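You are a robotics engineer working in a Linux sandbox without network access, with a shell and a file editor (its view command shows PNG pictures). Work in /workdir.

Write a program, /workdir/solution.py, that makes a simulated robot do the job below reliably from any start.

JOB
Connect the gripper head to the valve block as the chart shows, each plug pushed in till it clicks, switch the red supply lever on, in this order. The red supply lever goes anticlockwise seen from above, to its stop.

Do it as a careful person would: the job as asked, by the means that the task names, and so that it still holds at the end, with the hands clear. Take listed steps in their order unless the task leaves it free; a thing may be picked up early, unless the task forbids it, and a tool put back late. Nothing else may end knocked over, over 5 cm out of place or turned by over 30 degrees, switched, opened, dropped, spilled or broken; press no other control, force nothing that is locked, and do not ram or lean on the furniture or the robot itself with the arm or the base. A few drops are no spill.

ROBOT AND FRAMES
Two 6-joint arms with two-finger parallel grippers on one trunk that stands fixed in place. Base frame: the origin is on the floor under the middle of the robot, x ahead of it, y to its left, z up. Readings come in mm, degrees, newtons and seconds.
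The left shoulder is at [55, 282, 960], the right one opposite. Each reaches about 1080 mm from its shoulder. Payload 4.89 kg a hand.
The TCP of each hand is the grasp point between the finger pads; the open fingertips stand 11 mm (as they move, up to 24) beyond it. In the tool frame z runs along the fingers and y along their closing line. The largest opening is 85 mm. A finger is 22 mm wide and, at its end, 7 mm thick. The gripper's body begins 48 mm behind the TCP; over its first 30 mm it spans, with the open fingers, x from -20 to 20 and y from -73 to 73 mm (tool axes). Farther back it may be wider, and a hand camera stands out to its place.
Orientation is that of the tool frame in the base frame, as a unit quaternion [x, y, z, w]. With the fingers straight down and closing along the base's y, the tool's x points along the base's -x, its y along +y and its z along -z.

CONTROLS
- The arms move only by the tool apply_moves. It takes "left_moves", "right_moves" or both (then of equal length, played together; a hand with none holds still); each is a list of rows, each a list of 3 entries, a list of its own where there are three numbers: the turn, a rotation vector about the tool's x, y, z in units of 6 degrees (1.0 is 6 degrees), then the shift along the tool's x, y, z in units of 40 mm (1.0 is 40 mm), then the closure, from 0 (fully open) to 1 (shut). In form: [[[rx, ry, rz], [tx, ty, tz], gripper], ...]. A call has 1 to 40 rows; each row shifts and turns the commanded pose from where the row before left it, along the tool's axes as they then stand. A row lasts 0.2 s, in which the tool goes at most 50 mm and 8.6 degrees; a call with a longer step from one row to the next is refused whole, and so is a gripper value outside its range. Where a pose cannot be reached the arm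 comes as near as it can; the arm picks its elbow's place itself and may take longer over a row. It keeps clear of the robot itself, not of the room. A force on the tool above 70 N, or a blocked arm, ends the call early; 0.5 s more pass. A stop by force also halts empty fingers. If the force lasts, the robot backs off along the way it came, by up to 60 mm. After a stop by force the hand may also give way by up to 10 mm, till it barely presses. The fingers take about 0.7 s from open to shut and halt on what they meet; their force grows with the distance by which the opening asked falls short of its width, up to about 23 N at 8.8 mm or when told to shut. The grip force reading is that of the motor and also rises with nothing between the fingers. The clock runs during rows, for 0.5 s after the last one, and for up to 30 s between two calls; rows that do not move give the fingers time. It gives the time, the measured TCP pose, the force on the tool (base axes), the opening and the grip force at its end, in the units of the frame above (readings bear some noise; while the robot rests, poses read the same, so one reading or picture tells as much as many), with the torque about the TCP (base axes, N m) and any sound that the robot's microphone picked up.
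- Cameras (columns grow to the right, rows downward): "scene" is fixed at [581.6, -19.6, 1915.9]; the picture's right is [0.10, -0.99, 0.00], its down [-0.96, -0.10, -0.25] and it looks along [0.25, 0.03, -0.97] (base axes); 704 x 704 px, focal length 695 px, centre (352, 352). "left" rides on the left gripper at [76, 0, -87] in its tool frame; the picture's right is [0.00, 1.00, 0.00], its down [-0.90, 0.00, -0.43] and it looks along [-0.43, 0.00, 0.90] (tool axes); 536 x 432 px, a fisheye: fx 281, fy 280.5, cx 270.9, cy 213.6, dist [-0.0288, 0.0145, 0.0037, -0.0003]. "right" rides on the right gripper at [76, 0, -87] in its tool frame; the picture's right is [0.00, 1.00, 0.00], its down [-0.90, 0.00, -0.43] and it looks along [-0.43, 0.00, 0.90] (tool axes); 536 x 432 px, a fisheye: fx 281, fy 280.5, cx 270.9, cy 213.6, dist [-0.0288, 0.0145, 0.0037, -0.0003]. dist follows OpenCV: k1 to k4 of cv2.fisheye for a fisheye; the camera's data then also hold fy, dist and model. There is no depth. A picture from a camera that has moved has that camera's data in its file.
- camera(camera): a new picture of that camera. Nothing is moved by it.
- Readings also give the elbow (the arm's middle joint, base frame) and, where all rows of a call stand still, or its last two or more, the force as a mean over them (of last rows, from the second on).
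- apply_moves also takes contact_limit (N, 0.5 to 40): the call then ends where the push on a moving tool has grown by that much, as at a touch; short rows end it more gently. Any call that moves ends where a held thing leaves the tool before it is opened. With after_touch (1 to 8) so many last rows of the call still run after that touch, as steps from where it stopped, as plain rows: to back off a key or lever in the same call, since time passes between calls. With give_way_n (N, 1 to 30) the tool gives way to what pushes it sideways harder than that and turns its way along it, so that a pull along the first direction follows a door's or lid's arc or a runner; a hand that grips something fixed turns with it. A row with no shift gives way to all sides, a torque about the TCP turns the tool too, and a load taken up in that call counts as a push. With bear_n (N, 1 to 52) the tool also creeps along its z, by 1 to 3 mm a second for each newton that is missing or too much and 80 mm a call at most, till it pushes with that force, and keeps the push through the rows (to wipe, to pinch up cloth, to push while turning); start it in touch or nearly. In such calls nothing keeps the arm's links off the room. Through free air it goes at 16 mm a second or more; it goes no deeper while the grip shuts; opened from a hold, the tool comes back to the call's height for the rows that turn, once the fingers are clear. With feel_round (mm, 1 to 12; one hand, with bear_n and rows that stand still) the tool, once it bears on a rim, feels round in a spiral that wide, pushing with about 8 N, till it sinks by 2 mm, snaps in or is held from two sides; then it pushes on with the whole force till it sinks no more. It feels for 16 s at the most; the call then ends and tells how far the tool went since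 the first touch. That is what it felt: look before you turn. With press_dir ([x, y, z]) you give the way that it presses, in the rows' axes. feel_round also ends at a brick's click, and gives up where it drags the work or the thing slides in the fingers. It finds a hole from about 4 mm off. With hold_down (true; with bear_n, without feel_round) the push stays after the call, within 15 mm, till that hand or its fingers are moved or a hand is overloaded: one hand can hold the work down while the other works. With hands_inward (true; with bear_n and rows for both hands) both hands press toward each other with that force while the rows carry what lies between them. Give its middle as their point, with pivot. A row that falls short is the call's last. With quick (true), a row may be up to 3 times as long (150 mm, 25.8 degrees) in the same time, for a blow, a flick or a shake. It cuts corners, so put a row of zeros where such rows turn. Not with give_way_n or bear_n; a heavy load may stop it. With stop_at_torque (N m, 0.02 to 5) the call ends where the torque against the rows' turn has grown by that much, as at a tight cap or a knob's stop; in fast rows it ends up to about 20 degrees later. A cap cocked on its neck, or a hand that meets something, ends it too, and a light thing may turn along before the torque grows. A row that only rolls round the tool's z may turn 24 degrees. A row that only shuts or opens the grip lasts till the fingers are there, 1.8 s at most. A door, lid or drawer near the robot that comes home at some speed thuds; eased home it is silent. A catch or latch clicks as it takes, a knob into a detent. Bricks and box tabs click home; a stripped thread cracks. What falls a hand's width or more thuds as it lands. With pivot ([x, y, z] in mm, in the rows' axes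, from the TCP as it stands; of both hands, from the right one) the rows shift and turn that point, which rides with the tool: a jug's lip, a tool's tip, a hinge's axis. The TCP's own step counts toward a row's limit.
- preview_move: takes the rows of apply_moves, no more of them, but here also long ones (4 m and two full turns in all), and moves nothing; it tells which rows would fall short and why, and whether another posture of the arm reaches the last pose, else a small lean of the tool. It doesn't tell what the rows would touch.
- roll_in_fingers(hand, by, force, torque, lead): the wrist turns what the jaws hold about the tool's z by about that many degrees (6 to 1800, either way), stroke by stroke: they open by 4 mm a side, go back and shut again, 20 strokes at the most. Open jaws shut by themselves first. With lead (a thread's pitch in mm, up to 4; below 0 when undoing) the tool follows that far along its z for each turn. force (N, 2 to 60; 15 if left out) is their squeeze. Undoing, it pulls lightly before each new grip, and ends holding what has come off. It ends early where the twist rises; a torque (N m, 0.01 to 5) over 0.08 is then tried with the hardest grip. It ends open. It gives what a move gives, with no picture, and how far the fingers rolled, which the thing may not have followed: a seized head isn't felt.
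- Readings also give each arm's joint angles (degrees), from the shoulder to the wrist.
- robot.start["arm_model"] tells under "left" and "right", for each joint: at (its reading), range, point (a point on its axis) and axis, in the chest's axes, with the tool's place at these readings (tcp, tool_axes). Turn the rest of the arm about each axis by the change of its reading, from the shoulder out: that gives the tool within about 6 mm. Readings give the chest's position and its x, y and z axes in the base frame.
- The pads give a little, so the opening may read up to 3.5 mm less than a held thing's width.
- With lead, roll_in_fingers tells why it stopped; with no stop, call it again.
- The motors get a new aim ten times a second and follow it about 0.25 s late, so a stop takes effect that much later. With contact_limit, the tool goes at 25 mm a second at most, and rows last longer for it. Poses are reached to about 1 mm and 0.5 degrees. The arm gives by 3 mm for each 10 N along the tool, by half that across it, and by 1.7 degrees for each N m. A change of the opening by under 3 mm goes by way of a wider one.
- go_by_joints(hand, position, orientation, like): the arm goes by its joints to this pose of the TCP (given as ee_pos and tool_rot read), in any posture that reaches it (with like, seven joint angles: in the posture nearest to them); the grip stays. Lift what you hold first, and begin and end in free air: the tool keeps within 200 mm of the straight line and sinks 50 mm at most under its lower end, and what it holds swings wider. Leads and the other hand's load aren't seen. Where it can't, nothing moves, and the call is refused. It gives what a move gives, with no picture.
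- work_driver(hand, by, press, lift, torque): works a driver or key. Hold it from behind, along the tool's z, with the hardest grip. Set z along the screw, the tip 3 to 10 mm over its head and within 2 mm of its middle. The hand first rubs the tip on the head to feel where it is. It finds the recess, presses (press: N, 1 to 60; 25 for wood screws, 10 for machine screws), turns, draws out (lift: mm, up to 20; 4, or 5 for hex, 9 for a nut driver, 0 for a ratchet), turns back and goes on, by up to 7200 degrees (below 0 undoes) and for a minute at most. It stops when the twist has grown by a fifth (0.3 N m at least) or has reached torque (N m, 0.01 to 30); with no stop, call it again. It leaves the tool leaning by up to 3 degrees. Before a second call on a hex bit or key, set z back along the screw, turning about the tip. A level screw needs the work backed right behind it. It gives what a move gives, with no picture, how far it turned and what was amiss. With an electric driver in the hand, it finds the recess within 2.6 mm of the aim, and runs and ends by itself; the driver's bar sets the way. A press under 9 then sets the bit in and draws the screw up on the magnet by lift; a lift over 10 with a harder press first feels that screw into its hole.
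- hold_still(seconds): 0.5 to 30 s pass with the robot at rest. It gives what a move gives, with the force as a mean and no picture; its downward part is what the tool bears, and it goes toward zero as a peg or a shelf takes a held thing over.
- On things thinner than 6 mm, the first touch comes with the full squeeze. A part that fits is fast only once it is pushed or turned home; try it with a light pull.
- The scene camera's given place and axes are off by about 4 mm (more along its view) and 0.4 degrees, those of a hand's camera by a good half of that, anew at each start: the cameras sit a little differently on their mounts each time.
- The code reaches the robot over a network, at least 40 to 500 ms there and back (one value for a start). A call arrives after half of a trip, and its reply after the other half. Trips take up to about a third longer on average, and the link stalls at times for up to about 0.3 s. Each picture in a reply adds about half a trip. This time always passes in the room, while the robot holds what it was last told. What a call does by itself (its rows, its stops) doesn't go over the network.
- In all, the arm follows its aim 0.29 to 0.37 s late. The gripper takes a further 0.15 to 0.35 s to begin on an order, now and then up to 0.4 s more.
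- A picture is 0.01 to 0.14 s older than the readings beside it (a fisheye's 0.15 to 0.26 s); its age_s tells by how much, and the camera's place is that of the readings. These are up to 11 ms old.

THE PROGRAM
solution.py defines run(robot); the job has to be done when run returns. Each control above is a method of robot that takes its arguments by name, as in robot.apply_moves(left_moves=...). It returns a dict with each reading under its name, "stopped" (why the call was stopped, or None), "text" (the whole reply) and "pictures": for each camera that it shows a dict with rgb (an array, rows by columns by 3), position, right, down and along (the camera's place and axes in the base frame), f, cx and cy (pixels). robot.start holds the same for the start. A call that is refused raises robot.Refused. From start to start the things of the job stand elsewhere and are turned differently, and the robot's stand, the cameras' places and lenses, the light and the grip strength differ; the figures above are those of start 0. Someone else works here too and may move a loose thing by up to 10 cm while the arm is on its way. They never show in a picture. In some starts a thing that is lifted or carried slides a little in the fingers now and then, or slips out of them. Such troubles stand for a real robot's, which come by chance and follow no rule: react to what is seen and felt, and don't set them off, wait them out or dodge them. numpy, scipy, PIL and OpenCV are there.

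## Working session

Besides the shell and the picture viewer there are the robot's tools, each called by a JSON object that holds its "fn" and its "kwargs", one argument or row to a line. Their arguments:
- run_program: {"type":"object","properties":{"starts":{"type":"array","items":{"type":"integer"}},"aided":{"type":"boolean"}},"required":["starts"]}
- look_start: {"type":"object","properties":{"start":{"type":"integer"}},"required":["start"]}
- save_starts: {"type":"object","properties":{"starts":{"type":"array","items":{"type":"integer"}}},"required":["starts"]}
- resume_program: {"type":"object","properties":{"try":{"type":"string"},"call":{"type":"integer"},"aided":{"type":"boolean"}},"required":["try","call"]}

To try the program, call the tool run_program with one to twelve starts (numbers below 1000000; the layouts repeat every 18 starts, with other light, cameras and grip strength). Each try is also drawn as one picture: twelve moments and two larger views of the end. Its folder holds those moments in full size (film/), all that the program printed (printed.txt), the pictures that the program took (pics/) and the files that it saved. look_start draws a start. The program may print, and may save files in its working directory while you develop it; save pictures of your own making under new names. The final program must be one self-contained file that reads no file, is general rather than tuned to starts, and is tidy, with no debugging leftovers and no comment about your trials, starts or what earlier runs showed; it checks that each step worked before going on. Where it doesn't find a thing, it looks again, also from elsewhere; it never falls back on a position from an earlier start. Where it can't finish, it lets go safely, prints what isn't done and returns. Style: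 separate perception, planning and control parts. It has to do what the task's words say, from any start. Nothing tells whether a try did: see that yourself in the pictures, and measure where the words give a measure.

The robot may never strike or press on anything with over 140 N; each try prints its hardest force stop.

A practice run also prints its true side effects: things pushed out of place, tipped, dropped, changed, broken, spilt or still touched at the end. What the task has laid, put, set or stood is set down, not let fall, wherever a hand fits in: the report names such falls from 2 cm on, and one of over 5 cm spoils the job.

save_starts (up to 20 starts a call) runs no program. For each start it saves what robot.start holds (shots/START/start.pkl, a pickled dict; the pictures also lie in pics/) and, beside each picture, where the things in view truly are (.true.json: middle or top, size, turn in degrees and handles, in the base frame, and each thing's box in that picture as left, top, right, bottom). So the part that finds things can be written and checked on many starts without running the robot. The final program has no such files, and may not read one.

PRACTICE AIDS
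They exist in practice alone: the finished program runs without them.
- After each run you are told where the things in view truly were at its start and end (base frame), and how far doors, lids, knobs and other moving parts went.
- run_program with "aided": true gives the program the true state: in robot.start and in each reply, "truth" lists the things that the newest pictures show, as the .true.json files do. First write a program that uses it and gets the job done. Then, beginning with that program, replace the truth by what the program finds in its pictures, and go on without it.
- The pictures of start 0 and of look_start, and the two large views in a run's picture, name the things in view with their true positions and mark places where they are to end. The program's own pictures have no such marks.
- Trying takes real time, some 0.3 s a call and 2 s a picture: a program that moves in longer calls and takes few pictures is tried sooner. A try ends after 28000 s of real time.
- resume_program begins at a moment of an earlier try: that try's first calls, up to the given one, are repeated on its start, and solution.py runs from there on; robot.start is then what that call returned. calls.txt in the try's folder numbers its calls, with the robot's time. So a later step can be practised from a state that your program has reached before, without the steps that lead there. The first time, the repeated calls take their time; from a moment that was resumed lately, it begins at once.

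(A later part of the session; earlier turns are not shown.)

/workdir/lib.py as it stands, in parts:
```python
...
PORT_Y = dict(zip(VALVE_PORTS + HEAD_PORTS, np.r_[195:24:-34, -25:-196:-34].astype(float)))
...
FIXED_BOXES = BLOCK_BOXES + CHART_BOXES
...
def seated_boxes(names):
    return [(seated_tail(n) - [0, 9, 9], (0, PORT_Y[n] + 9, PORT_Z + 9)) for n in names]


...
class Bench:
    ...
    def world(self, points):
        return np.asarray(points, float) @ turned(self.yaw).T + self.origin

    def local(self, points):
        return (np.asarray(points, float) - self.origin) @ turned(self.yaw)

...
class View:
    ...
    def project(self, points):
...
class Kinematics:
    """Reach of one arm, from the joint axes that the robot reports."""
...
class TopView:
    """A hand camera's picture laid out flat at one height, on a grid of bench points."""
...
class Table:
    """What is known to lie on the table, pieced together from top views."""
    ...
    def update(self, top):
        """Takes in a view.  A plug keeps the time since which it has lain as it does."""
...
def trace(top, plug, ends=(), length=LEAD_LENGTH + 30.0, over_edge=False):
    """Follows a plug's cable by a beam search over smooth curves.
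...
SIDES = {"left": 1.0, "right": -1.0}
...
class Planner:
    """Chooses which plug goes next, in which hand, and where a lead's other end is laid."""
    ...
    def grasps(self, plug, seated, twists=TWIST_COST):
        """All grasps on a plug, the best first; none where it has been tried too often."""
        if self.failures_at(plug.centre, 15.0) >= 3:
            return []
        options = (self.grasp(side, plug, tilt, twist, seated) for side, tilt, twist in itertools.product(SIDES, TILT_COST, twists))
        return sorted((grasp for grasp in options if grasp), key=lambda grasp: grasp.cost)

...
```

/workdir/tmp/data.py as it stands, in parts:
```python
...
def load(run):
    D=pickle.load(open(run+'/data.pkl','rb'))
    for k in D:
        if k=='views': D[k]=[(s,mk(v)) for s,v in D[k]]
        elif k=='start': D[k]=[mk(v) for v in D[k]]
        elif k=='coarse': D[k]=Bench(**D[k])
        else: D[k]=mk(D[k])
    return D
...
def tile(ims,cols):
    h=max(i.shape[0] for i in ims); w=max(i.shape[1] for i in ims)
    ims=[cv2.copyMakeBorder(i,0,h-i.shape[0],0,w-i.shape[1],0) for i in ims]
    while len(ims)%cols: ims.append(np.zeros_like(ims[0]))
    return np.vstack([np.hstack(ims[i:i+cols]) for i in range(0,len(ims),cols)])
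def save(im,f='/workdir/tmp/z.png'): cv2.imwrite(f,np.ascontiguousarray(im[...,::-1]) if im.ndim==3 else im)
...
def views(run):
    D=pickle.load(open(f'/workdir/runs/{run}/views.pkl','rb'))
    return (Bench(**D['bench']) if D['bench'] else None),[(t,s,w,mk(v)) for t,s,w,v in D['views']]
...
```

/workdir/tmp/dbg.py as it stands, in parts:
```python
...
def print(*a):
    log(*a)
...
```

{"fn": "run_program", "kwargs": {
  "starts": [18,19,20,21,23,25,26,27,28,29,34,35]
}}

```text
start 18: the program ran to its end; ended at 1412 s after 649 calls; force stops 0; side effects: none; picture: runs/018_start18/film.png
truly, at the start (base frame, mm): blue air line middle [668.0, 420.0, 728.0]; air coupling middle [812.0, 366.0, 737.0], turned -117.0 degrees; air coupling middle [735.0, 370.0, 737.0], turned -117.0 degrees; blue air line middle [843.0, 243.0, 733.0]; air coupling middle [996.0, 253.0, 737.0], turned -91.0 degrees; air coupling middle [926.0, 223.0, 737.0], turned -91.0 degrees; blue air line middle [680.0, 275.0, 734.0]; air coupling middle [817.0, 206.0, 737.0], turned -122.0 degrees; air coupling middle [741.0, 216.0, 737.0], turned -121.0 degrees; blue air line middle [869.0, -387.0, 733.0]; air coupling middle [934.0, -333.0, 737.0], turned -62.0 degrees; air coupling middle [1011.0, -328.0, 737.0], turned -62.0 degrees; grey sensor lead middle [912.0, -274.0, 733.0]; sensor plug middle [988.0, -221.0, 737.0], turned -115.0 degrees; sensor plug middle [1038.0, -279.0, 737.0], turned -115.0 degrees; grey sensor lead middle [686.0, -464.0, 733.0]
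truly, at the end (base frame, mm): blue air line middle [717.0, 39.0, 763.0]; air coupling middle [802.0, -89.0, 775.0], turned -90.0 degrees; air coupling middle [802.0, 165.0, 775.0], turned 94.0 degrees; blue air line middle [708.0, -47.0, 760.0]; air coupling middle [802.0, 63.0, 775.0], turned -90.0 degrees; air coupling middle [802.0, -123.0, 775.0], turned 90.0 degrees; blue air line middle [716.0, 20.0, 765.0]; air coupling middle [802.0, 97.0, 774.0], turned 90.0 degrees; air coupling middle [802.0, -55.0, 775.0], turned -90.0 degrees; blue air line middle [738.0, -16.0, 755.0]; air coupling middle [802.0, -157.0, 775.0], turned -91.0 degrees; air coupling middle [801.0, 131.0, 774.0], turned -90.0 degrees; grey sensor lead middle [757.0, -423.0, 736.0]; sensor plug middle [842.0, -349.0, 737.0], turned 169.0 degrees; sensor plug middle [825.0, -352.0, 737.0], turned 157.0 degrees; grey sensor lead middle [706.0, -89.0, 750.0]
1411.9 16  1412 Not done: ports 6 E are empty and the supply is off.

start 19: the program ran to its end; ended at 749 s after 326 calls; force stops 0; side effects: none; picture: runs/018_start19/film.png
truly, at the start (base frame, mm): blue air line middle [806.0, 286.0, 733.0]; air coupling middle [960.0, 275.0, 737.0], turned -99.0 degrees; air coupling middle [886.0, 255.0, 737.0], turned -99.0 degrees; blue air line middle [940.0, 140.0, 733.0]; air coupling middle [1065.0, 222.0, 737.0], turned -53.0 degrees; air coupling middle [1028.0, 155.0, 737.0], turned -53.0 degrees; blue air line middle [680.0, 116.0, 732.0]; air coupling middle [833.0, 109.0, 737.0], turned -97.0 degrees; air coupling middle [760.0, 87.0, 737.0], turned -97.0 degrees; blue air line middle [890.0, -405.0, 734.0]; air coupling middle [977.0, -392.0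, 737.0], turned -89.0 degrees; air coupling middle [1039.0, -407.0, 737.0], turned -84.0 degrees; grey sensor lead middle [907.0, -431.0, 739.0]; sensor plug middle [977.0, -465.0, 737.0], turned 75.0 degrees; sensor plug middle [1046.0, -499.0, 738.0], turned 59.0 degrees; grey sensor lead middle [785.0, -559.0, 733.0]
truly, at the end (base frame, mm): blue air line middle [760.0, -150.0, 758.0]; air coupling middle [852.0, -37.0, 775.0], turned -90.0 degrees; air coupling middle [852.0, -223.0, 775.0], turned 89.0 degrees; blue air line middle [744.0, -57.0, 766.0]; air coupling middle [852.0, -155.0, 775.0], turned -89.0 degrees; air coupling middle [852.0, -3.0, 775.0], turned 90.0 degrees; blue air line middle [774.0, -69.0, 762.0]; air coupling middle [852.0, 65.0, 774.0], turned 92.0 degrees; air coupling middle [852.0, -189.0, 775.0], turned -90.0 degrees; blue air line middle [768.0, -117.0, 751.0]; air coupling middle [852.0, -257.0, 774.0], turned 90.0 degrees; air coupling middle [852.0, 31.0, 775.0], turned -90.0 degrees; grey sensor lead middle [748.0, -216.0, 757.0]; sensor plug middle [852.0, -291.0, 774.0], turned 91.0 degrees; sensor plug middle [851.0, -105.0, 775.0], turned -90.0 degrees; grey sensor lead middle [760.0, -207.0, 754.0]
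749.2 0   749 Done: all leads are connected and the supply is on.

start 20: the program ran to its end; ended at 793 s after 381 calls; force stops 0; side effects: none; picture: runs/018_start20/film.png
truly, at the start (base frame, mm): blue air line middle [356.0, 141.0, 733.0]; air coupling middle [478.0, 234.0, 737.0], turned -57.0 degrees; air coupling middle [436.0, 170.0, 737.0], turned -57.0 degrees; blue air line middle [530.0, 184.0, 733.0]; air coupling middle [629.0, 302.0, 737.0], turned -45.0 degrees; air coupling middle [602.0, 231.0, 737.0], turned -45.0 degrees; blue air line middle [620.0, 136.0, 734.0]; air coupling middle [718.0, 229.0, 737.0], turned -30.0 degrees; air coupling middle [710.0, 153.0, 737.0], turned -30.0 degrees; blue air line middle [983.0, -242.0, 733.0]; air coupling middle [1003.0, -160.0, 737.0], turned -26.0 degrees; air coupling middle [1062.0, -110.0, 737.0], turned -26.0 degrees; grey sensor lead middle [889.0, -421.0, 733.0]; sensor plug middle [928.0, -345.0, 737.0], turned -40.0 degrees; sensor plug middle [996.0, -311.0, 737.0], turned -39.0 degrees; grey sensor lead middle [993.0, -441.0, 733.0]
truly, at the end (base frame, mm): blue air line middle [621.0, -120.0, 752.0]; air coupling middle [592.0, 47.0, 774.0], turned -45.0 degrees; air coupling middle [771.0, -132.0, 775.0], turned -45.0 degrees; blue air line middle [655.0, -138.0, 761.0]; air coupling middle [616.0, 23.0, 775.0], turned -45.0 degrees; air coupling middle [819.0, -181.0, 775.0], turned 134.0 degrees; blue air line middle [680.0, -161.0, 763.0]; air coupling middle [664.0, -25.0, 775.0], turned -45.0 degrees; air coupling middle [795.0, -157.0, 775.0], turned 135.0 degrees; blue air line middle [629.0, -141.0, 772.0]; air coupling middle [747.0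, -108.0, 775.0], turned -45.0 degrees; air coupling middle [640.0, -1.0, 775.0], turned 135.0 degrees; grey sensor lead middle [725.0, -216.0, 750.0]; sensor plug middle [843.0, -205.0, 774.0], turned 138.0 degrees; sensor plug middle [712.0, -73.0, 775.0], turned -45.0 degrees; grey sensor lead middle [726.0, -184.0, 756.0]
793.4 0   793 Done: all leads are connected and the supply is on.

start 21: the program ran to its end; ended at 809 s after 334 calls; force stops 0; side effects: none; picture: runs/018_start21/film.png
truly, at the start (base frame, mm): blue air line middle [781.0, 386.0, 733.0]; air coupling middle [935.0, 388.0, 737.0], turned -94.0 degrees; air coupling middle [863.0, 362.0, 737.0], turned -94.0 degrees; blue air line middle [925.0, 373.0, 734.0]; air coupling middle [1047.0, 290.0, 737.0], turned -118.0 degrees; air coupling middle [970.0, 296.0, 737.0], turned -118.0 degrees; blue air line middle [778.0, 256.0, 733.0]; air coupling middle [930.0, 229.0, 737.0], turned -105.0 degrees; air coupling middle [854.0, 217.0, 737.0], turned -105.0 degrees; blue air line middle [856.0, -322.0, 733.0]; air coupling middle [935.0, -291.0, 737.0], turned -81.0 degrees; air coupling middle [1009.0, -310.0, 737.0], turned -81.0 degrees; grey sensor lead middle [838.0, -406.0, 733.0]; sensor plug middle [911.0, -382.0, 737.0], turned -61.0 degrees; sensor plug middle [987.0, -375.0, 737.0], turned -61.0 degrees; grey sensor lead middle [772.0, -449.0, 733.0]
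truly, at the end (base frame, mm): blue air line middle [695.0, 44.0, 754.0]; air coupling middle [802.0, -55.0, 775.0], turned -90.0 degrees; air coupling middle [802.0, 97.0, 775.0], turned 89.0 degrees; blue air line middle [702.0, 33.0, 751.0]; air coupling middle [802.0, 165.0, 775.0], turned -90.0 degrees; air coupling middle [802.0, -89.0, 775.0], turned -90.0 degrees; blue air line middle [694.0, -17.0, 758.0]; air coupling middle [802.0, -123.0, 775.0], turned -89.0 degrees; air coupling middle [802.0, 63.0, 775.0], turned 90.0 degrees; blue air line middle [724.0, -18.0, 750.0]; air coupling middle [802.0, -157.0, 774.0], turned 90.0 degrees; air coupling middle [802.0, 131.0, 775.0], turned -90.0 degrees; grey sensor lead middle [708.0, -101.0, 748.0]; sensor plug middle [802.0, -225.0, 774.0], turned 90.0 degrees; sensor plug middle [802.0, 29.0, 775.0], turned -90.0 degrees; grey sensor lead middle [695.0, -81.0, 750.0]
808.5 0   808 Done: all leads are connected and the supply is on.

start 23: the program ran to its end; ended at 765 s after 344 calls; force stops 0; side effects: none; picture: runs/018_start23/film.png
truly, at the start (base frame, mm): blue air line middle [882.0, 161.0, 735.0]; air coupling middle [1004.0, 171.0, 737.0], turned -59.0 degrees; air coupling middle [960.0, 108.0, 737.0], turned -59.0 degrees; blue air line middle [850.0, 234.0, 733.0]; air coupling middle [1004.0, 244.0, 737.0], turned -91.0 degrees; air coupling middle [933.0, 214.0, 737.0], turned -91.0 degrees; blue air line middle [702.0, 168.0, 733.0]; air coupling middle [852.0, 201.0, 737.0], turned -82.0 degrees; air coupling middle [787.0, 160.0, 737.0], turned -82.0 degrees; blue air line middle [859.0, -410.0, 733.0]; air coupling middle [942.0, -393.0, 737.0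], turned -91.0 degrees; air coupling middle [1012.0, -424.0, 737.0], turned -91.0 degrees; grey sensor lead middle [785.0, -483.0, 733.0]; sensor plug middle [871.0, -461.0, 737.0], turned -86.0 degrees; sensor plug middle [936.0, -487.0, 737.0], turned -88.0 degrees; grey sensor lead middle [742.0, -549.0, 742.0]
truly, at the end (base frame, mm): blue air line middle [776.0, -102.0, 823.0]; air coupling middle [801.0, -3.0, 775.0], turned -91.0 degrees; air coupling middle [802.0, -155.0, 775.0], turned -90.0 degrees; blue air line middle [708.0, -53.0, 756.0]; air coupling middle [802.0, -189.0, 775.0], turned -90.0 degrees; air coupling middle [802.0, 65.0, 775.0], turned 90.0 degrees; blue air line middle [721.0, -133.0, 758.0]; air coupling middle [802.0, -37.0, 774.0], turned -90.0 degrees; air coupling middle [802.0, -223.0, 775.0], turned -90.0 degrees; blue air line middle [721.0, -117.0, 749.0]; air coupling middle [802.0, -257.0, 775.0], turned 116.0 degrees; air coupling middle [801.0, 31.0, 775.0], turned -90.0 degrees; grey sensor lead middle [711.0, -206.0, 749.0]; sensor plug middle [802.0, -325.0, 774.0], turned 90.0 degrees; sensor plug middle [802.0, -71.0, 775.0], turned -90.0 degrees; grey sensor lead middle [695.0, -181.0, 751.0]
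764.5 0   764 Done: all leads are connected and the supply is on.

start 25: the program ran to its end; ended at 709 s after 362 calls; force stops 0; side effects: none; picture: runs/018_start25/film.png
truly, at the start (base frame, mm): blue air line middle [741.0, 369.0, 733.0]; air coupling middle [894.0, 388.0, 737.0], turned -88.0 degrees; air coupling middle [825.0, 353.0, 737.0], turned -88.0 degrees; blue air line middle [895.0, 396.0, 733.0]; air coupling middle [1040.0, 344.0, 737.0], turned -115.0 degrees; air coupling middle [963.0, 345.0, 737.0], turned -113.0 degrees; blue air line middle [717.0, 272.0, 733.0]; air coupling middle [866.0, 310.0, 737.0], turned -80.0 degrees; air coupling middle [803.0, 268.0, 737.0], turned -80.0 degrees; blue air line middle [948.0, -189.0, 735.0]; air coupling middle [1017.0, -125.0, 737.0], turned -119.0 degrees; air coupling middle [1063.0, -186.0, 737.0], turned -119.0 degrees; grey sensor lead middle [858.0, -330.0, 733.0]; sensor plug middle [940.0, -308.0, 737.0], turned -85.0 degrees; sensor plug middle [1012.0, -333.0, 737.0], turned -88.0 degrees; grey sensor lead middle [847.0, -375.0, 733.0]
truly, at the end (base frame, mm): blue air line middle [772.0, 96.0, 753.0]; air coupling middle [852.0, -39.0, 775.0], turned -90.0 degrees; air coupling middle [852.0, 215.0, 775.0], turned -90.0 degrees; blue air line middle [763.0, 33.0, 750.0]; air coupling middle [852.0, 181.0, 775.0], turned -89.0 degrees; air coupling middle [852.0, -107.0, 775.0], turned -90.0 degrees; blue air line middle [762.0, 38.0, 753.0]; air coupling middle [852.0, -73.0, 775.0], turned -90.0 degrees; air coupling middle [851.0, 113.0, 775.0], turned -90.0 degrees; blue air line middle [948.0, -189.0, 735.0]; air coupling middle [1017.0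, -125.0, 737.0], turned -119.0 degrees; air coupling middle [1063.0, -186.0, 737.0], turned -119.0 degrees; grey sensor lead middle [756.0, -57.0, 760.0]; sensor plug middle [851.0, -175.0, 774.0], turned 91.0 degrees; sensor plug middle [852.0, 79.0, 774.0], turned -90.0 degrees; grey sensor lead middle [744.0, -63.0, 761.0]
709.4 16   709 Not done: ports 3 A are empty and the supply is off.

start 26: the program ran to its end; ended at 716 s after 315 calls; force stops 0; side effects: none; picture: runs/018_start26/film.png
truly, at the start (base frame, mm): blue air line middle [809.0, 375.0, 733.0]; air coupling middle [963.0, 378.0, 737.0], turned -94.0 degrees; air coupling middle [891.0, 351.0, 737.0], turned -94.0 degrees; blue air line middle [848.0, 329.0, 733.0]; air coupling middle [1001.0, 307.0, 737.0], turned -109.0 degrees; air coupling middle [925.0, 300.0, 737.0], turned -109.0 degrees; blue air line middle [637.0, 150.0, 732.0]; air coupling middle [782.0, 202.0, 737.0], turned -75.0 degrees; air coupling middle [722.0, 154.0, 737.0], turned -75.0 degrees; blue air line middle [698.0, -330.0, 733.0]; air coupling middle [761.0, -274.0, 737.0], turned -61.0 degrees; air coupling middle [838.0, -266.0, 737.0], turned -61.0 degrees; grey sensor lead middle [767.0, -405.0, 733.0]; sensor plug middle [843.0, -366.0, 737.0], turned -75.0 degrees; sensor plug middle [918.0, -377.0, 737.0], turned -75.0 degrees; grey sensor lead middle [703.0, -464.0, 733.0]
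truly, at the end (base frame, mm): blue air line middle [708.0, 43.0, 755.0]; air coupling middle [802.0, -55.0, 775.0], turned -90.0 degrees; air coupling middle [802.0, 97.0, 775.0], turned -89.0 degrees; blue air line middle [716.0, -55.0, 757.0]; air coupling middle [802.0, 63.0, 775.0], turned -90.0 degrees; air coupling middle [802.0, -123.0, 775.0], turned -90.0 degrees; blue air line middle [712.0, -10.0, 749.0]; air coupling middle [802.0, 131.0, 775.0], turned -90.0 degrees; air coupling middle [801.0, -157.0, 775.0], turned 87.0 degrees; blue air line middle [706.0, 46.0, 749.0]; air coupling middle [802.0, 165.0, 775.0], turned -90.0 degrees; air coupling middle [802.0, -89.0, 775.0], turned -90.0 degrees; grey sensor lead middle [706.0, -87.0, 750.0]; sensor plug middle [802.0, 29.0, 774.0], turned -90.0 degrees; sensor plug middle [802.0, -225.0, 774.0], turned -90.0 degrees; grey sensor lead middle [703.0, -121.0, 752.0]
715.5 1   716 Done: all leads are connected and the supply is on.

start 27: the program ran to its end; ended at 711 s after 332 calls; force stops 0; side effects: none; picture: runs/018_start27/film.png
truly, at the start (base frame, mm): blue air line middle [854.0, 407.0, 732.0]; air coupling middle [1006.0, 387.0, 737.0], turned -102.0 degrees; air coupling middle [931.0, 372.0, 737.0], turned -102.0 degrees; blue air line middle [756.0, 338.0, 733.0]; air coupling middle [908.0, 316.0, 737.0], turned -103.0 degrees; air coupling middle [833.0, 301.0, 737.0], turned -103.0 degrees; blue air line middle [697.0, 234.0, 733.0]; air coupling middle [850.0, 228.0, 737.0], turned -97.0 degrees; air coupling middle [777.0, 205.0, 737.0], turned -97.0 degrees; blue air line middle [888.0, -324.0, 733.0]; air coupling middle [953.0, -269.0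, 737.0], turned -62.0 degrees; air coupling middle [1029.0, -264.0, 737.0], turned -62.0 degrees; grey sensor lead middle [860.0, -444.0, 734.0]; sensor plug middle [929.0, -395.0, 737.0], turned -67.0 degrees; sensor plug middle [1006.0, -397.0, 737.0], turned -67.0 degrees; grey sensor lead middle [712.0, -466.0, 733.0]
truly, at the end (base frame, mm): blue air line middle [711.0, -12.0, 754.0]; air coupling middle [802.0, -123.0, 774.0], turned -91.0 degrees; air coupling middle [802.0, 63.0, 775.0], turned -90.0 degrees; blue air line middle [722.0, 45.0, 754.0]; air coupling middle [802.0, -89.0, 775.0], turned -90.0 degrees; air coupling middle [802.0, 165.0, 775.0], turned -90.0 degrees; blue air line middle [708.0, 47.0, 754.0]; air coupling middle [802.0, -55.0, 774.0], turned -91.0 degrees; air coupling middle [802.0, 97.0, 775.0], turned -90.0 degrees; blue air line middle [737.0, -8.0, 758.0]; air coupling middle [802.0, 131.0, 775.0], turned -107.0 degrees; air coupling middle [802.0, -157.0, 775.0], turned -90.0 degrees; grey sensor lead middle [726.0, -106.0, 751.0]; sensor plug middle [802.0, -225.0, 774.0], turned -90.0 degrees; sensor plug middle [802.0, 29.0, 774.0], turned -89.0 degrees; grey sensor lead middle [696.0, -82.0, 748.0]
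710.8 0   711 Done: all leads are connected and the supply is on.

start 28: the program ran to its end; ended at 748 s after 327 calls; force stops 0; side effects: none; picture: runs/018_start28/film.png
truly, at the start (base frame, mm): blue air line middle [931.0, 504.0, 732.0]; air coupling middle [1082.0, 475.0, 737.0], turned -106.0 degrees; air coupling middle [1006.0, 465.0, 737.0], turned -106.0 degrees; blue air line middle [761.0, 445.0, 733.0]; air coupling middle [910.0, 407.0, 737.0], turned -109.0 degrees; air coupling middle [834.0, 400.0, 737.0], turned -109.0 degrees; blue air line middle [711.0, 393.0, 733.0]; air coupling middle [860.0, 355.0, 737.0], turned -109.0 degrees; air coupling middle [784.0, 348.0, 737.0], turned -109.0 degrees; blue air line middle [689.0, -147.0, 733.0]; air coupling middle [774.0, -143.0, 737.0], turned -100.0 degrees; air coupling middle [838.0, -185.0, 737.0], turned -100.0 degrees; grey sensor lead middle [933.0, -164.0, 736.0]; sensor plug middle [1014.0, -170.0, 737.0], turned -117.0 degrees; sensor plug middle [1063.0, -229.0, 737.0], turned -117.0 degrees; grey sensor lead middle [870.0, -238.0, 733.0]
truly, at the end (base frame, mm): blue air line middle [759.0, 51.0, 759.0]; air coupling middle [852.0, 163.0, 775.0], turned -90.0 degrees; air coupling middle [852.0, -23.0, 775.0], turned 89.0 degrees; blue air line middle [774.0, 89.0, 755.0]; air coupling middle [852.0, -57.0, 775.0], turned -90.0 degrees; air coupling middle [852.0, 231.0, 775.0], turned 89.0 degrees; blue air line middle [755.0, 146.0, 761.0]; air coupling middle [852.0, 11.0, 775.0], turned -90.0 degrees; air coupling middle [851.0, 265.0, 775.0], turned 90.0 degrees; blue air line middle [760.0, 114.0, 762.0]; air coupling middle [852.0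, 197.0, 775.0], turned -90.0 degrees; air coupling middle [852.0, 45.0, 775.0], turned -90.0 degrees; grey sensor lead middle [747.0, 2.0, 767.0]; sensor plug middle [852.0, -91.0, 775.0], turned 91.0 degrees; sensor plug middle [852.0, 95.0, 775.0], turned -90.0 degrees; grey sensor lead middle [754.0, 1.0, 757.0]
747.6 0   748 Done: all leads are connected and the supply is on.

start 29: the program ran to its end; ended at 805 s after 359 calls; force stops 0; side effects: none; picture: runs/018_start29/film.png
truly, at the start (base frame, mm): blue air line middle [382.0, 157.0, 733.0]; air coupling middle [512.0, 240.0, 737.0], turned -62.0 degrees; air coupling middle [465.0, 180.0, 737.0], turned -62.0 degrees; blue air line middle [560.0, 150.0, 733.0]; air coupling middle [696.0, 223.0, 737.0], turned -66.0 degrees; air coupling middle [644.0, 166.0, 737.0], turned -66.0 degrees; blue air line middle [548.0, -131.0, 733.0]; air coupling middle [594.0, 16.0, 737.0], turned -22.0 degrees; air coupling middle [597.0, -61.0, 737.0], turned -22.0 degrees; blue air line middle [956.0, -190.0, 735.0]; air coupling middle [990.0, -108.0, 737.0], turned -48.0 degrees; air coupling middle [1063.0, -83.0, 737.0], turned -48.0 degrees; grey sensor lead middle [950.0, -356.0, 733.0]; sensor plug middle [999.0, -286.0, 737.0], turned -48.0 degrees; sensor plug middle [1072.0, -262.0, 737.0], turned -48.0 degrees; grey sensor lead middle [946.0, -426.0, 733.0]
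truly, at the end (base frame, mm): blue air line middle [606.0, -107.0, 772.0]; air coupling middle [770.0, -133.0, 775.0], turned -45.0 degrees; air coupling middle [592.0, 47.0, 775.0], turned 135.0 degrees; blue air line middle [656.0, -145.0, 756.0]; air coupling middle [616.0, 23.0, 775.0], turned -44.0 degrees; air coupling middle [819.0, -180.0, 775.0], turned -47.0 degrees; blue air line middle [665.0, -152.0, 763.0]; air coupling middle [664.0, -25.0, 775.0], turned 136.0 degrees; air coupling middle [795.0, -157.0, 775.0], turned -45.0 degrees; blue air line middle [633.0, -130.0, 767.0]; air coupling middle [747.0, -108.0, 774.0], turned 137.0 degrees; air coupling middle [640.0, -1.0, 775.0], turned -45.0 degrees; grey sensor lead middle [703.0, -201.0, 750.0]; sensor plug middle [688.0, -49.0, 774.0], turned -44.0 degrees; sensor plug middle [867.0, -229.0, 774.0], turned -45.0 degrees; grey sensor lead middle [702.0, -197.0, 764.0]
804.8 1   805 Done: all leads are connected and the supply is on.

start 34: the program ran to its end; ended at 986 s after 369 calls; force stops 0; side effects: none; picture: runs/018_start34/film.png
truly, at the start (base frame, mm): blue air line middle [340.0, 144.0, 732.0]; air coupling middle [469.0, 228.0, 737.0], turned -62.0 degrees; air coupling middle [422.0, 167.0, 737.0], turned -62.0 degrees; blue air line middle [376.0, 71.0, 733.0]; air coupling middle [509.0, 149.0, 737.0], turned -64.0 degrees; air coupling middle [459.0, 91.0, 737.0], turned -64.0 degrees; blue air line middle [673.0, 88.0, 787.0]; air coupling middle [717.0, 189.0, 737.0], turned -14.0 degrees; air coupling middle [731.0, 114.0, 737.0], turned -14.0 degrees; blue air line middle [967.0, -345.0, 733.0]; air coupling middle [991.0, -271.0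, 737.0], turned -9.0 degrees; air coupling middle [1032.0, -207.0, 737.0], turned -9.0 degrees; grey sensor lead middle [962.0, -252.0, 733.0]; sensor plug middle [979.0, -169.0, 737.0], turned -24.0 degrees; sensor plug middle [1037.0, -118.0, 737.0], turned -24.0 degrees; grey sensor lead middle [955.0, -500.0, 733.0]
truly, at the end (base frame, mm): blue air line middle [620.0, -118.0, 750.0]; air coupling middle [592.0, 47.0, 774.0], turned -45.0 degrees; air coupling middle [771.0, -132.0, 775.0], turned -46.0 degrees; blue air line middle [653.0, -141.0, 759.0]; air coupling middle [616.0, 23.0, 775.0], turned -45.0 degrees; air coupling middle [819.0, -181.0, 775.0], turned 133.0 degrees; blue air line middle [609.0, -94.0, 768.0]; air coupling middle [747.0, -108.0, 775.0], turned -46.0 degrees; air coupling middle [640.0, -1.0, 775.0], turned -45.0 degrees; blue air line middle [677.0, -168.0, 754.0]; air coupling middle [795.0, -157.0, 774.0], turned -45.0 degrees; air coupling middle [664.0, -25.0, 775.0], turned -44.0 degrees; grey sensor lead middle [717.0, -223.0, 758.0]; sensor plug middle [843.0, -205.0, 774.0], turned -43.0 degrees; sensor plug middle [712.0, -73.0, 774.0], turned 135.0 degrees; grey sensor lead middle [718.0, -210.0, 753.0]
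985.9 0   986 Done: all leads are connected and the supply is on.

start 35: the program ran to its end; ended at 1451 s after 611 calls; force stops 0; side effects: none; picture: runs/018_start35/film.png
truly, at the start (base frame, mm): blue air line middle [938.0, 134.0, 733.0]; air coupling middle [1087.0, 154.0, 737.0], turned -79.0 degrees; air coupling middle [1024.0, 110.0, 737.0], turned -79.0 degrees; blue air line middle [711.0, 192.0, 733.0]; air coupling middle [862.0, 222.0, 737.0], turned -83.0 degrees; air coupling middle [796.0, 183.0, 737.0], turned -83.0 degrees; blue air line middle [736.0, 8.0, 733.0]; air coupling middle [857.0, 103.0, 737.0], turned -57.0 degrees; air coupling middle [816.0, 39.0, 737.0], turned -57.0 degrees; blue air line middle [700.0, -367.0, 733.0]; air coupling middle [761.0, -308.0, 737.0], turned -59.0 degrees; air coupling middle [837.0, -299.0, 737.0], turned -59.0 degrees; grey sensor lead middle [925.0, -354.0, 735.0]; sensor plug middle [1005.0, -303.0, 737.0], turned -119.0 degrees; sensor plug middle [1051.0, -364.0, 737.0], turned -119.0 degrees; grey sensor lead middle [770.0, -523.0, 733.0]
truly, at the end (base frame, mm): blue air line middle [763.0, -152.0, 758.0]; air coupling middle [852.0, -37.0, 775.0], turned -89.0 degrees; air coupling middle [852.0, -223.0, 775.0], turned 89.0 degrees; blue air line middle [774.0, -63.0, 753.0]; air coupling middle [851.0, 65.0, 774.0], turned 91.0 degrees; air coupling middle [851.0, -189.0, 775.0], turned -91.0 degrees; blue air line middle [763.0, -84.0, 764.0]; air coupling middle [852.0, -3.0, 775.0], turned 91.0 degrees; air coupling middle [852.0, -155.0, 775.0], turned -90.0 degrees; blue air line middle [764.0, -108.0, 752.0]; air coupling middle [849.0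, 31.0, 775.0], turned -90.0 degrees; air coupling middle [852.0, -257.0, 775.0], turned -90.0 degrees; grey sensor lead middle [747.0, -215.0, 770.0]; sensor plug middle [852.0, -291.0, 774.0], turned -92.0 degrees; sensor plug middle [851.0, -105.0, 775.0], turned -90.0 degrees; grey sensor lead middle [760.0, -208.0, 753.0]
1451.0 3  1451 Done: all leads are connected and the supply is on.
```

```bash
cd /workdir; tmp/sum.sh 018_start18 018_start25 | cut -c1-230
```

```text
== 018_start18
67 L2r (197,-298) t10 c0.2 lay10,29,-64/0.4 G(0.3,-0.3,p-2.1) [3.1 0.2 -1.2] P13.1/-14.5
125 EDr (-127,30) t10 c0.2 G(0.8,-0.5,p-2.4) [2.7 0.2 -0.7] P12.9/-12.3
160 L5r (-49,-359) t10 c0.1 lay2,39,-76/0.0 G(0.5,-0.6,p1.2) [1.2 1.3 -0.5] [4.8 0.1 -1.7] P13.9/-16.9
224 EFr (-98,-137) t10 c0.6 G(0.6,-0.4,p-3.2) [1.5 0.6 0.5] [6.2 -0.1 -1.] P13.3/-14.1
277 LBl (-2,396) t10 c0.3 lay7,-34,94/0.1 G(0.0,-0.3,p-1.5) [2.2 0.2 -0.6] P12.9/-15.1
332 E1l (-141,126) t10 c0.1 G(-0.0,-0.3,p-13.1) [3.6 0.4 1.5] + P14.9/-13.2 NOSNAP
  * 366 seen [-8. 0.1 0. ] 14.864859094808889
  * 377 shoved 4.633017561674883 [-2.9 1.2 0.8]
  * 378 Trouble: the plug in port 1 didn't click
  * 387 DRAG left [-70.2 122.9 7. ] yaw 88 tilt 10 cost 4.7 to [ -75.7 -372. 19. ]
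  * 400 pinched 2.5 [ 0.2 -0.6 0.7]
  * 441 Trouble: the free end of the lead in port B can't be reached
  * 475 DRAG left [-62.6 170. 7. ] yaw 63 tilt 20 cost 5.2 to [ -74.1 -372. 19. ]
  * 487 pinched 2.5 [-0.4 1.1 0.5]
530 E1l (-222,-251) t10 c7.2 G(-1.1,-0.6,p-4.5) [3.7 -0.2 -0.8] P12.9/-14.8
572 L4l (182,282) t20 c0.6
  * 585 Trouble: the plug has slipped out of the fingers
594 L4l (185,285) t10 c3.0 layNoneNone lay2,-29,63/1.8 G(1.3,-0.2,p-0.8) [3.1 0.3 -0.6] P13.1/-13.
672 ECl (-60,306) t10 c2.6 G(4.3,-0.1,p-2.3) [3.6 0.2 -0.8] P14.0/-9.4
712 LAr (-73,246) t10 c0.3 lay-5,20,-73/0.1 G(0.2,-0.5,p-2.4,d0.041) G(0.8,-0.4,p-2.3) [3. 0.1 -0.6] P13.1/-13.1
782 E3r (-70,-303) t10 c0.2 G(0.8,-0.7,p-2.1) [0.5 1.1 1.1] [3. 0.2 -0.9] P13.1/-13.9
  * 832 DRAG right [ 114.2 -269. 7. ] yaw 40 tilt 20 cost 1.4 to [-138.3 -350.2 19. ]
  * 842 pinched 3.0 [-0.2 -1.1 0.1]
909 L6r (-37,-327) t10 c4.7
  * 918 Trouble: the fingers met something above the table
926 L6r (-36,-327) t0 c7.4 cr0.05
  * 934 Trouble: the fingers met something above the table
943 L6r (-37,-328) t20 c9.1
  * 951 Trouble: the fingers met something above the table
  * 964 DRAG right [ -84.9 -282.9 7. ] yaw 16 tilt 10 cost 2.2 to [ 3.5 -357.2 19. ]
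  * 976 pinched 3.9 [0.5 0. 0.2]
  * 1032 Trouble: no loose lead is in sight
  * 1077 Trouble: no loose lead is in sight
  * 1118 Trouble: no loose lead is in sight
  * 1160 Trouble: no loose lead is in sight
  * 1199 Trouble: no loose lead is in sight
  * 1244 Trouble: no loose lead is in sight
  * 1288 Trouble: no loose lead is in sight
  * 1323 ended early: [ 343.2 423.2 1153.4] [ 330. 430. 1150.]
  * 1323 Trouble: the left arm's move ended early: out of reach
  * 1365 Trouble: no loose lead is in sight
  * 1405 Trouble: no loose lead is in sight
  * 1412 Not done: ports 6 E are empty and the supply is off.
== 018_start25
54 L2l (177,324) t20 c0.6 lay33,8,-50/0.5 G(1.6,0.3,p-0.9) [4.2 0.2 -0.5] P13.4/-9.
121 EDl (-77,-30) t10 c1.0 G(1.4,0.3,p-1.3) [2.5 0.9 0.5] P14.4/-11.
154 LBl (51,302) t10 c0.0 lay-5,-40,65/1.7 G(1.0,0.5,p-0.2) [3.9 0.4 -0.5] P13.4/-10.6
207 E1l (-135,88) t10 c3.7 G(1.3,0.4,p-1.4) [3.6 0.2 -0.5] P13.1/-12.5
241 L4l (-62,248) t20 c0.7 cr0.06 lay2,-33,74/0.3 G(1.2,0.5,p-0.1) [4.1 0.5 0.] P12.0/-9.4
293 ECl (-88,293) t10 c0.1 G(1.0,-0.1,p-1.2) [1.9 0.5 0.4] [4.6 -0.3 -0.7] P14.1/-16.1
339 L5r (150,-353) t10 c2.3 cr0.04 layNoneNone lay-7,45,-71/0.0 G(-0.0,0.1,p-3.2) [3.3 0.2 -1.2] P12.8/-11.9
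417 EFr (-113,-153) t10 c0.4 G(0.7,0.1,p-1.9) [3.4 -0.1 -1.1] P13.1/-9.1
449 L6r (138,-390) t10 c0.2 lay-70,127,-173/5.4 lay-6,35,-71/0.0 G(0.9,0.1,p-3.2) [2.8 0.1 -1.4] P13.6/-11.8
528 EEr (-87,-238) t20 c0.9 G(0.8,-0.0,p-2.0) [3.8 0.1 -1.2] P14.2/-12.1
  * 601 Trouble: the loose leads can't be reached
  * 607 Trouble: the loose leads can't be reached
  * 615 Trouble: the loose leads can't be reached
  * 624 Trouble: the loose leads can't be reached
  * 630 Trouble: the loose leads can't be reached
  * 637 Trouble: the loose leads can't be reached
  * 644 Trouble: the loose leads can't be reached
  * 650 Trouble: the loose leads can't be reached
  * 656 Trouble: the loose leads can't be reached
  * 663 Trouble: the loose leads can't be reached
  * 670 Trouble: the loose leads can't be reached
  * 676 Trouble: the loose leads can't be reached
  * 682 Trouble: the loose leads can't be reached
  * 689 Trouble: the loose leads can't be reached
  * 695 Trouble: the loose leads can't be reached
  * 702 Trouble: the loose leads can't be reached
  * 709 Not done: ports 3 A are empty and the supply is off.
```

```bash
cd /workdir && tmp/sum.sh 018_start35 | cut -c1-260; grep -h "ports " runs/018_start35/log.txt
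```

```text
== 018_start35
57 L2r (-103,-178) t10 c0.2 lay-23,86,-57/0.3 G(0.6,0.8,p-1.0,d0.037) G(1.1,1.0,p-1.8,d0.042) G(0.9,0.7,p-0.7) [3.3 0.1 -0.8] P12.5/-12.9
114 EDr (-112,45) t10 c0.5 G(0.4,0.7,p-2.0) [3.2 0.3 -0.6] P12.5/-16.
147 L5r (61,-394) t10 c0.2 lay-14,46,-72/0.0 G(0.8,0.8,p-3.4) [3.3 0.3 -1.4] P12.9/-12.8
204 EFr (-133,-114) t10 c0.3 G(0.6,1.0,p-3.0) [2.9 0.2 -2.3] P13.0/-10.7
253 LBr (-69,312) t10 c0.1 layNoneNone lay27,14,-69/0.0 G(0.6,0.6,p2.0) [3.5 0. -0.7] P13.2/-13.
347 E1r (-38,-309) t10 c0.2 G(0.1,0.9,p-3.2) [4.7 0.4 -1.] P11.9/-15.4
419 LCr (-49,168) t20 c7.9 cr0.35
  * 429 Trouble: the fingers met something above the table
478 L4l (223,284) t40 c7.3 lay-15,-142,34/6.1 lay4,-49,55/1.2 G(3.2,0.8,p1.4) [4.5 0.2 0.] + P14.9/-9.7
567 ECr (-107,268) t10 c0.5 G(1.4,1.1,p7.0) [3.6 0.3 -1.6] P13.9/-11.2
  * 654 DRAG left [-97.9 83.7 7. ] yaw 72 tilt 10 cost 4.7 to [-17.2 365. 19. ]
  * 667 pinched 2.5 [-1.1 0.6 0.1]
  * 719 DRAG left [-108.4 55.7 7. ] yaw 67 tilt 10 cost 1.6 to [-15.2 365. 19. ]
  * 738 pinched 3.1 [0. 0.1 3.7]
  * 744 STOP stopped in row 28 (left hand): the held thing left the tool; the commanded pose is now the measured one
780 LAr (-48,168) t20 c13.1 cr0.83
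  * 799 STOP stopped in row 7 (right hand): the held thing left the tool; the commanded pose is now the measured one
  * 799 Trouble: the right arm's move ended early: stopped in row 7 (right hand): the held thing left the tool; the commanded pose is now the measured one
843 LAr (-85,186) t10 c6.5 lay6,25,-74/0.0 G(0.2,0.9,p-6.8) [3.6 0.5 0.2] P14.1/-8.5
903 E3r (-65,-287) t10 c0.2 G(0.9,0.8,p-1.3) [2.9 0.1 -0.7] P12.9/-15.8
  * 985 DRAG right [ 4.8 -268.1 7. ] yaw 142 tilt 20 cost 1.4 to [-141. -372. 19.]
  * 1001 pinched 3.3 [-0.3 -0.6 -0.2]
1035 L6r (50,-347) t10 c0.0 layNoneNone layNoneNone layNoneNone layNoneNone layNoneNone G(0.2,1.3,p-0.3) [3.1 0.6 -1.2] P12.5/-12.1
1184 EEr (-99,-192) t0 c3.3 cr0.11 G(0.6,1.0,p-15.3,d0.026) G(1.1,0.8,p-15.0) [2.8 0.6 0.7] + P16.6/-8.5 NOSNAP
  * 1225 seen [-12.8 0. 0. ] 16.586559949614728
 [10.6 1.1 -5.1] + P17.6/-23.6 NOSNAP
  * 1235 seen [-12.9 -0.1 0. ] 17.614635013510444
 [9.7 -0.6 -2.6] + P17.4/-2.2 NOSNAP
  * 1249 seen [-12.6 0.1 0. ] 17.44809483695729
 [10.3 -1.3 -5.2] + P18.1/-17.9 NOSNAP
  * 1260 seen [-15.6 -0. 0. ] 18.095678608444327
 [8.8 2. -4.6] + P17.9/-22.5 NOSNAP
  * 1271 seen [-15.2 0.1 0. ] 17.8598428894162
 [9.1 -2.6 -2.3] + P17.9/-23.4 NOSNAP
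  * 1285 seen [-16. -0.3 0. ] 17.92231964509878
 [10. 1.6 -3.] + P17.7/-22.3 NOSNAP
  * 1295 seen [-15.5 -0.1 0. ] 17.661589669991116
 [10.1 -1.6 -0.6] + P17.6/-23.7 NOSNAP
  * 1307 seen [-15.4 -0.2 0. ] 17.622638761508593
 [8.8 3.2 1.] + P17.5/-26.4 NOSNAP
  * 1321 seen [-17.7 0.2 0. ] 17.490007149887617
 G(-17.7,-0.2,p17.1,d0.125) G(-17.7,-0.2,p17.3)
  * 1335 Trouble: the plug has slid too far in the fingers
1378 EEr (-112,220) t10 c0.2 G(0.8,0.9,p-3.0) [3.5 0.3 -1.2] P13.5/-10.
 1409    ports A 0.5 1.5 2 0.03; B -0.0 0.6 -0 0.04; C 0.4 0.4 0 0.04; D 0.4 0.2 -1 0.04; E 0.4 0.4 -1 0.03; F 0.2 0.7 -3 0.03;
 1419    ports 1 -0.3 -0.5 -0 0.03; 2 -1.9 -0.1 0 0.03; 3 0.7 -0.0 0 0.03; 4 0.9 -0.5 0 0.03; 5 0.9 -0.3 0 0.02; 6 0.6 -0.4 -1 0.02;
```

View /workdir/runs/018_start25/film.png

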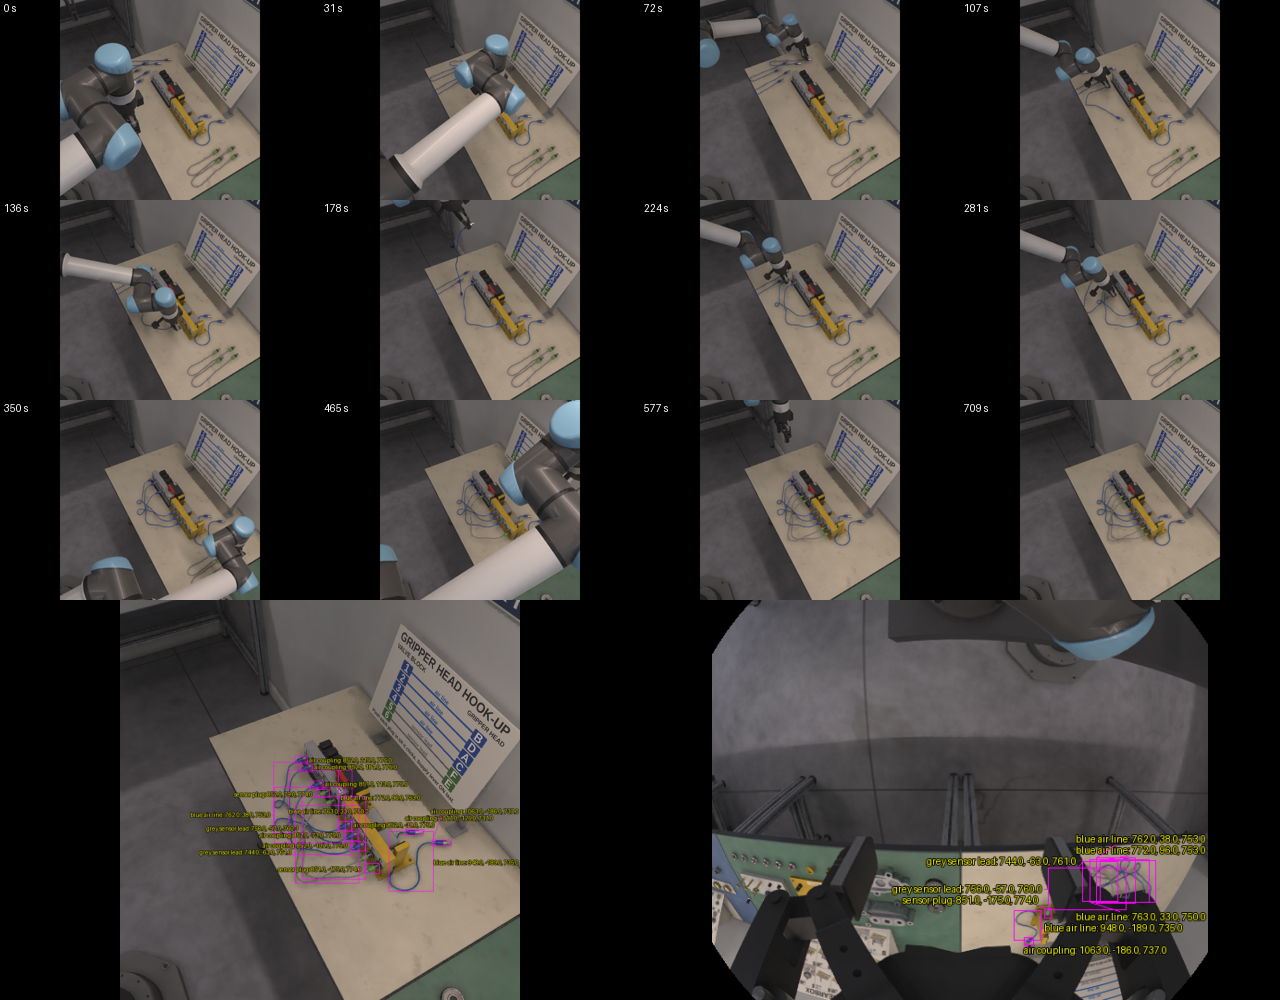

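```bash
cd /workdir && cat tmp/data.py; grep -h " ports " runs/01[3-8]*/log.txt | python3 -c "
import sys,re,numpy as np
for l in sys.stdin:
    v=[tuple(map(float,m)) for m in re.findall(r'\w (\S+) (\S+) (\S+) ([\d.]+);',l)]
    v=np.array(v); d=v[:,0]-np.median(v[:,0])
    if d.min()<-0.7 or v[:,3].max()>0.1: print(l.strip())
"; grep -h " ports " runs/01[3-8]*/log.txt | wc -l
```

```text
import sys; sys.path.insert(0,'/workdir')
from lib import *
import lib; lib.log=print
import pickle,json,time,glob
np.set_printoptions(precision=2,suppress=True,linewidth=200)
def mk(d):
    v=View.__new__(View); v.__dict__.update(d); return v
def load(run):
    D=pickle.load(open(run+'/data.pkl','rb'))
    for k in D:
        if k=='views': D[k]=[(s,mk(v)) for s,v in D[k]]
        elif k=='start': D[k]=[mk(v) for v in D[k]]
        elif k=='coarse': D[k]=Bench(**D[k])
        else: D[k]=mk(D[k])
    return D
def png(f):
    p=json.load(open(f[:-4]+'.json')); p['rgb']=cv2.imread(f)[...,::-1].copy(); return View(p)
def tile(ims,cols):
    h=max(i.shape[0] for i in ims); w=max(i.shape[1] for i in ims)
    ims=[cv2.copyMakeBorder(i,0,h-i.shape[0],0,w-i.shape[1],0) for i in ims]
    while len(ims)%cols: ims.append(np.zeros_like(ims[0]))
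    return np.vstack([np.hstack(ims[i:i+cols]) for i in range(0,len(ims),cols)])
def save(im,f='/workdir/tmp/z.png'): cv2.imwrite(f,np.ascontiguousarray(im[...,::-1]) if im.ndim==3 else im)
RUNS={i:f'/workdir/runs/006_start{i}' for i in [1,2,7,10,13,16]}
def views(run):
    D=pickle.load(open(f'/workdir/runs/{run}/views.pkl','rb'))
    return (Bench(**D['bench']) if D['bench'] else None),[(t,s,w,mk(v)) for t,s,w,v in D['views']]
def near(V,t): return min(V,key=lambda x:abs(x[0]-t))
48Traceback (most recent call last):
  File "<string>", line 5, in <module>
    v=np.array(v); d=v[:,0]-np.median(v[:,0])
                     ~^^^^^
IndexError: too many indices for array: array is 1-dimensional, but 2 were indexed
```

```bash
cd /workdir && grep -h " ports " runs/01[3-8]*/log.txt | python3 -c "
import sys,re,numpy as np
for l in sys.stdin:
    v=[tuple(map(float,m)) for m in re.findall(r'\w (\S+) (\S+) (\S+) ([\d.]+);',l)]
    if not v: continue
    v=np.array(v); d=v[:,0]-np.median(v[:,0])
    if d.min()<-0.7 or v[:,3].max()>0.1: print(l.strip())
"
cd tmp; cat > d25.py <<'E'
from data import *
b,V=views('018_start25')
S=pickle.load(open(glob.glob('/workdir/shots/7/start.pkl')[0],'rb'))
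class R: start=S
kin={s:Kinematics(S,s) for s in SIDES}
T=Table(); seated=set(PORT_Y)-{'3','A'}
for t,s,w,v in V:
    if 545<t<602:
        top=TopView(v,b,b.local(v.position)+[60,0,0],330,1.5,w,FIXED_BOXES+seated_boxes(seated)); f=T.update(top)
        print(round(t),s,b.local(v.position).round(),[(p.kind[0],p.centre[:2].round(),round(p.yaw)) for p in f])
P=Planner(b,T,kin)
for p in T.plugs:
    print(p.centre,p.yaw,[(g.side,g.tilt,g.twist,round(g.cost,1)) for g in P.grasps(p,seated)])
ims=[]
for t,s,w,v in V:
    if 594<t<602:
      top=TopView(v,b,b.local(v.position)+[60,0,0],330,1.5,w,FIXED_BOXES+seated_boxes(seated))
      im=v.rgb.copy()
      for p in T.plugs:
        c=trace(top,p,length=400.)[0]
        print(t,len(c))
        for q in v.project(b.world(np.c_[c,np.full(len(c),7)])): cv2.circle(im,tuple(q.astype(int)),1,(255,0,0),-1)
      ims.append(im[::-1,::-1])
save(tile(ims,2))
E
ls ../shots | head -30; python3 d25.py
```

```text
754    ports 1 1.4 -0.8 0 0.99; 2 1.0 -0.4 1 0.03; 3 1.1 0.0 -0 0.04; 4 1.0 -0.2 0 0.03; 5 1.6 -0.1 -0 0.02; 6 1.6 -0.1 -1 0.02;
613    ports 1 -0.7 -1.2 -2 0.04; 2 0.4 -0.8 1 0.03; 3 0.2 -0.6 0 0.07; 4 0.9 -0.9 0 0.03; 5 0.6 -0.8 -1 0.02; 6 0.8 -0.8 -2 0.02;
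766    ports 1 -1.1 -0.2 -0 0.04; 2 -0.8 0.3 1 0.04; 3 0.2 0.1 -0 0.04; 4 0.2 -0.1 0 0.04; 5 0.0 -0.2 -0 0.02; 6 0.2 -0.0 -2 0.02;
889    ports A 0.2 0.7 2 0.03; B -0.2 -0.2 0 0.03; C -0.4 -0.1 -0 0.04; D -0.2 -0.3 -1 0.04; E 0.3 -0.3 -1 0.03; F -1.2 -0.9 1 0.03;
676    ports 1 1.0 -0.5 -1 0.04; 2 0.8 -0.2 0 0.04; 3 0.7 -0.3 1 0.04; 4 1.3 -0.3 0 0.04; 5 -0.1 -0.2 0 0.02; 6 0.9 -0.4 -2 0.02;
684    ports A 0.8 1.1 2 0.03; B -0.4 -0.0 0 0.04; C 0.3 -0.1 -0 0.04; D 0.3 0.0 -1 0.04; E 0.7 -0.2 -2 0.03; F 0.9 -0.1 -2 0.03;
1445    ports 1 -0.9 -0.4 -1 0.04; 2 -3.1 -0.6 2 0.03; 3 0.6 -0.1 -0 0.03; 4 -0.5 -0.4 0 0.03; 5 0.4 -0.5 1 0.02; 6 -0.1 -0.1 -2 0.02;
632    ports A 0.3 0.8 1 0.03; B -0.5 -0.2 0 0.04; C -0.6 0.0 -0 0.04; D -0.9 -0.1 -0 0.04; E 0.7 -0.2 -1 0.03; F 0.3 -0.1 -2 0.03;
732    ports 1 1.6 -0.7 -1 0.03; 2 1.0 -0.1 0 0.03; 3 0.3 0.4 -2 0.03; 4 1.0 -0.1 -0 0.02; 5 2.1 0.1 -4 0.15; 6 1.1 -0.3 -2 0.03;
688    ports A 0.5 0.0 3 0.03; B 0.7 -0.2 -0 0.03; C 0.7 -0.5 0 0.04; D -0.6 -0.0 -1 0.04; E 0.7 -0.2 -2 0.03; F 0.6 -0.0 -3 0.03;
770    ports A 0.5 0.5 4 0.03; B -0.5 -0.4 1 0.04; C 0.8 -0.5 0 0.03; D 0.7 -0.0 -2 0.03; E 1.1 -0.6 -1 0.03; F 1.0 -0.2 -2 0.04;
1419    ports 1 -0.3 -0.5 -0 0.03; 2 -1.9 -0.1 0 0.03; 3 0.7 -0.0 0 0.03; 4 0.9 -0.5 0 0.03; 5 0.9 -0.3 0 0.02; 6 0.6 -0.4 -1 0.02;
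0
1
10
11
12
13
14
15
16
17
2
3
4
5
6
7
8
9
559 right [-138.  -91.  359.] [('a', array([ 199., -206.]), -29)]
563 right [ -80. -289.  378.] [('a', array([ 199., -205.]), -28)]
572 left [-137.   90.  359.] []
577 left [-78. 290. 374.] []
580 left [-29. 220. 347.] []
584 left [-190.  277.  386.] []
592 right [ -35. -220.  350.] [('a', array([ 153., -144.]), -28), ('a', array([ 199., -205.]), -28)]
595 right [-188. -279.  389.] [('a', array([ 200., -206.]), -24)]
598 right [ -57. -145.  339.] [('a', array([ 153., -144.]), -27), ('a', array([ 200., -206.]), -29)]
601 right [ -38. -199.  339.] [('a', array([ 153., -145.]), -29), ('a', array([ 199., -206.]), -29)]
[ 152.88 -144.59    7.  ] -28.647127455682778 []
[ 199.33 -205.69    7.  ] -28.72676080637666 []
594.8 2
594.8 68
598.1 2
598.1 13
600.7 2
600.7 14
```

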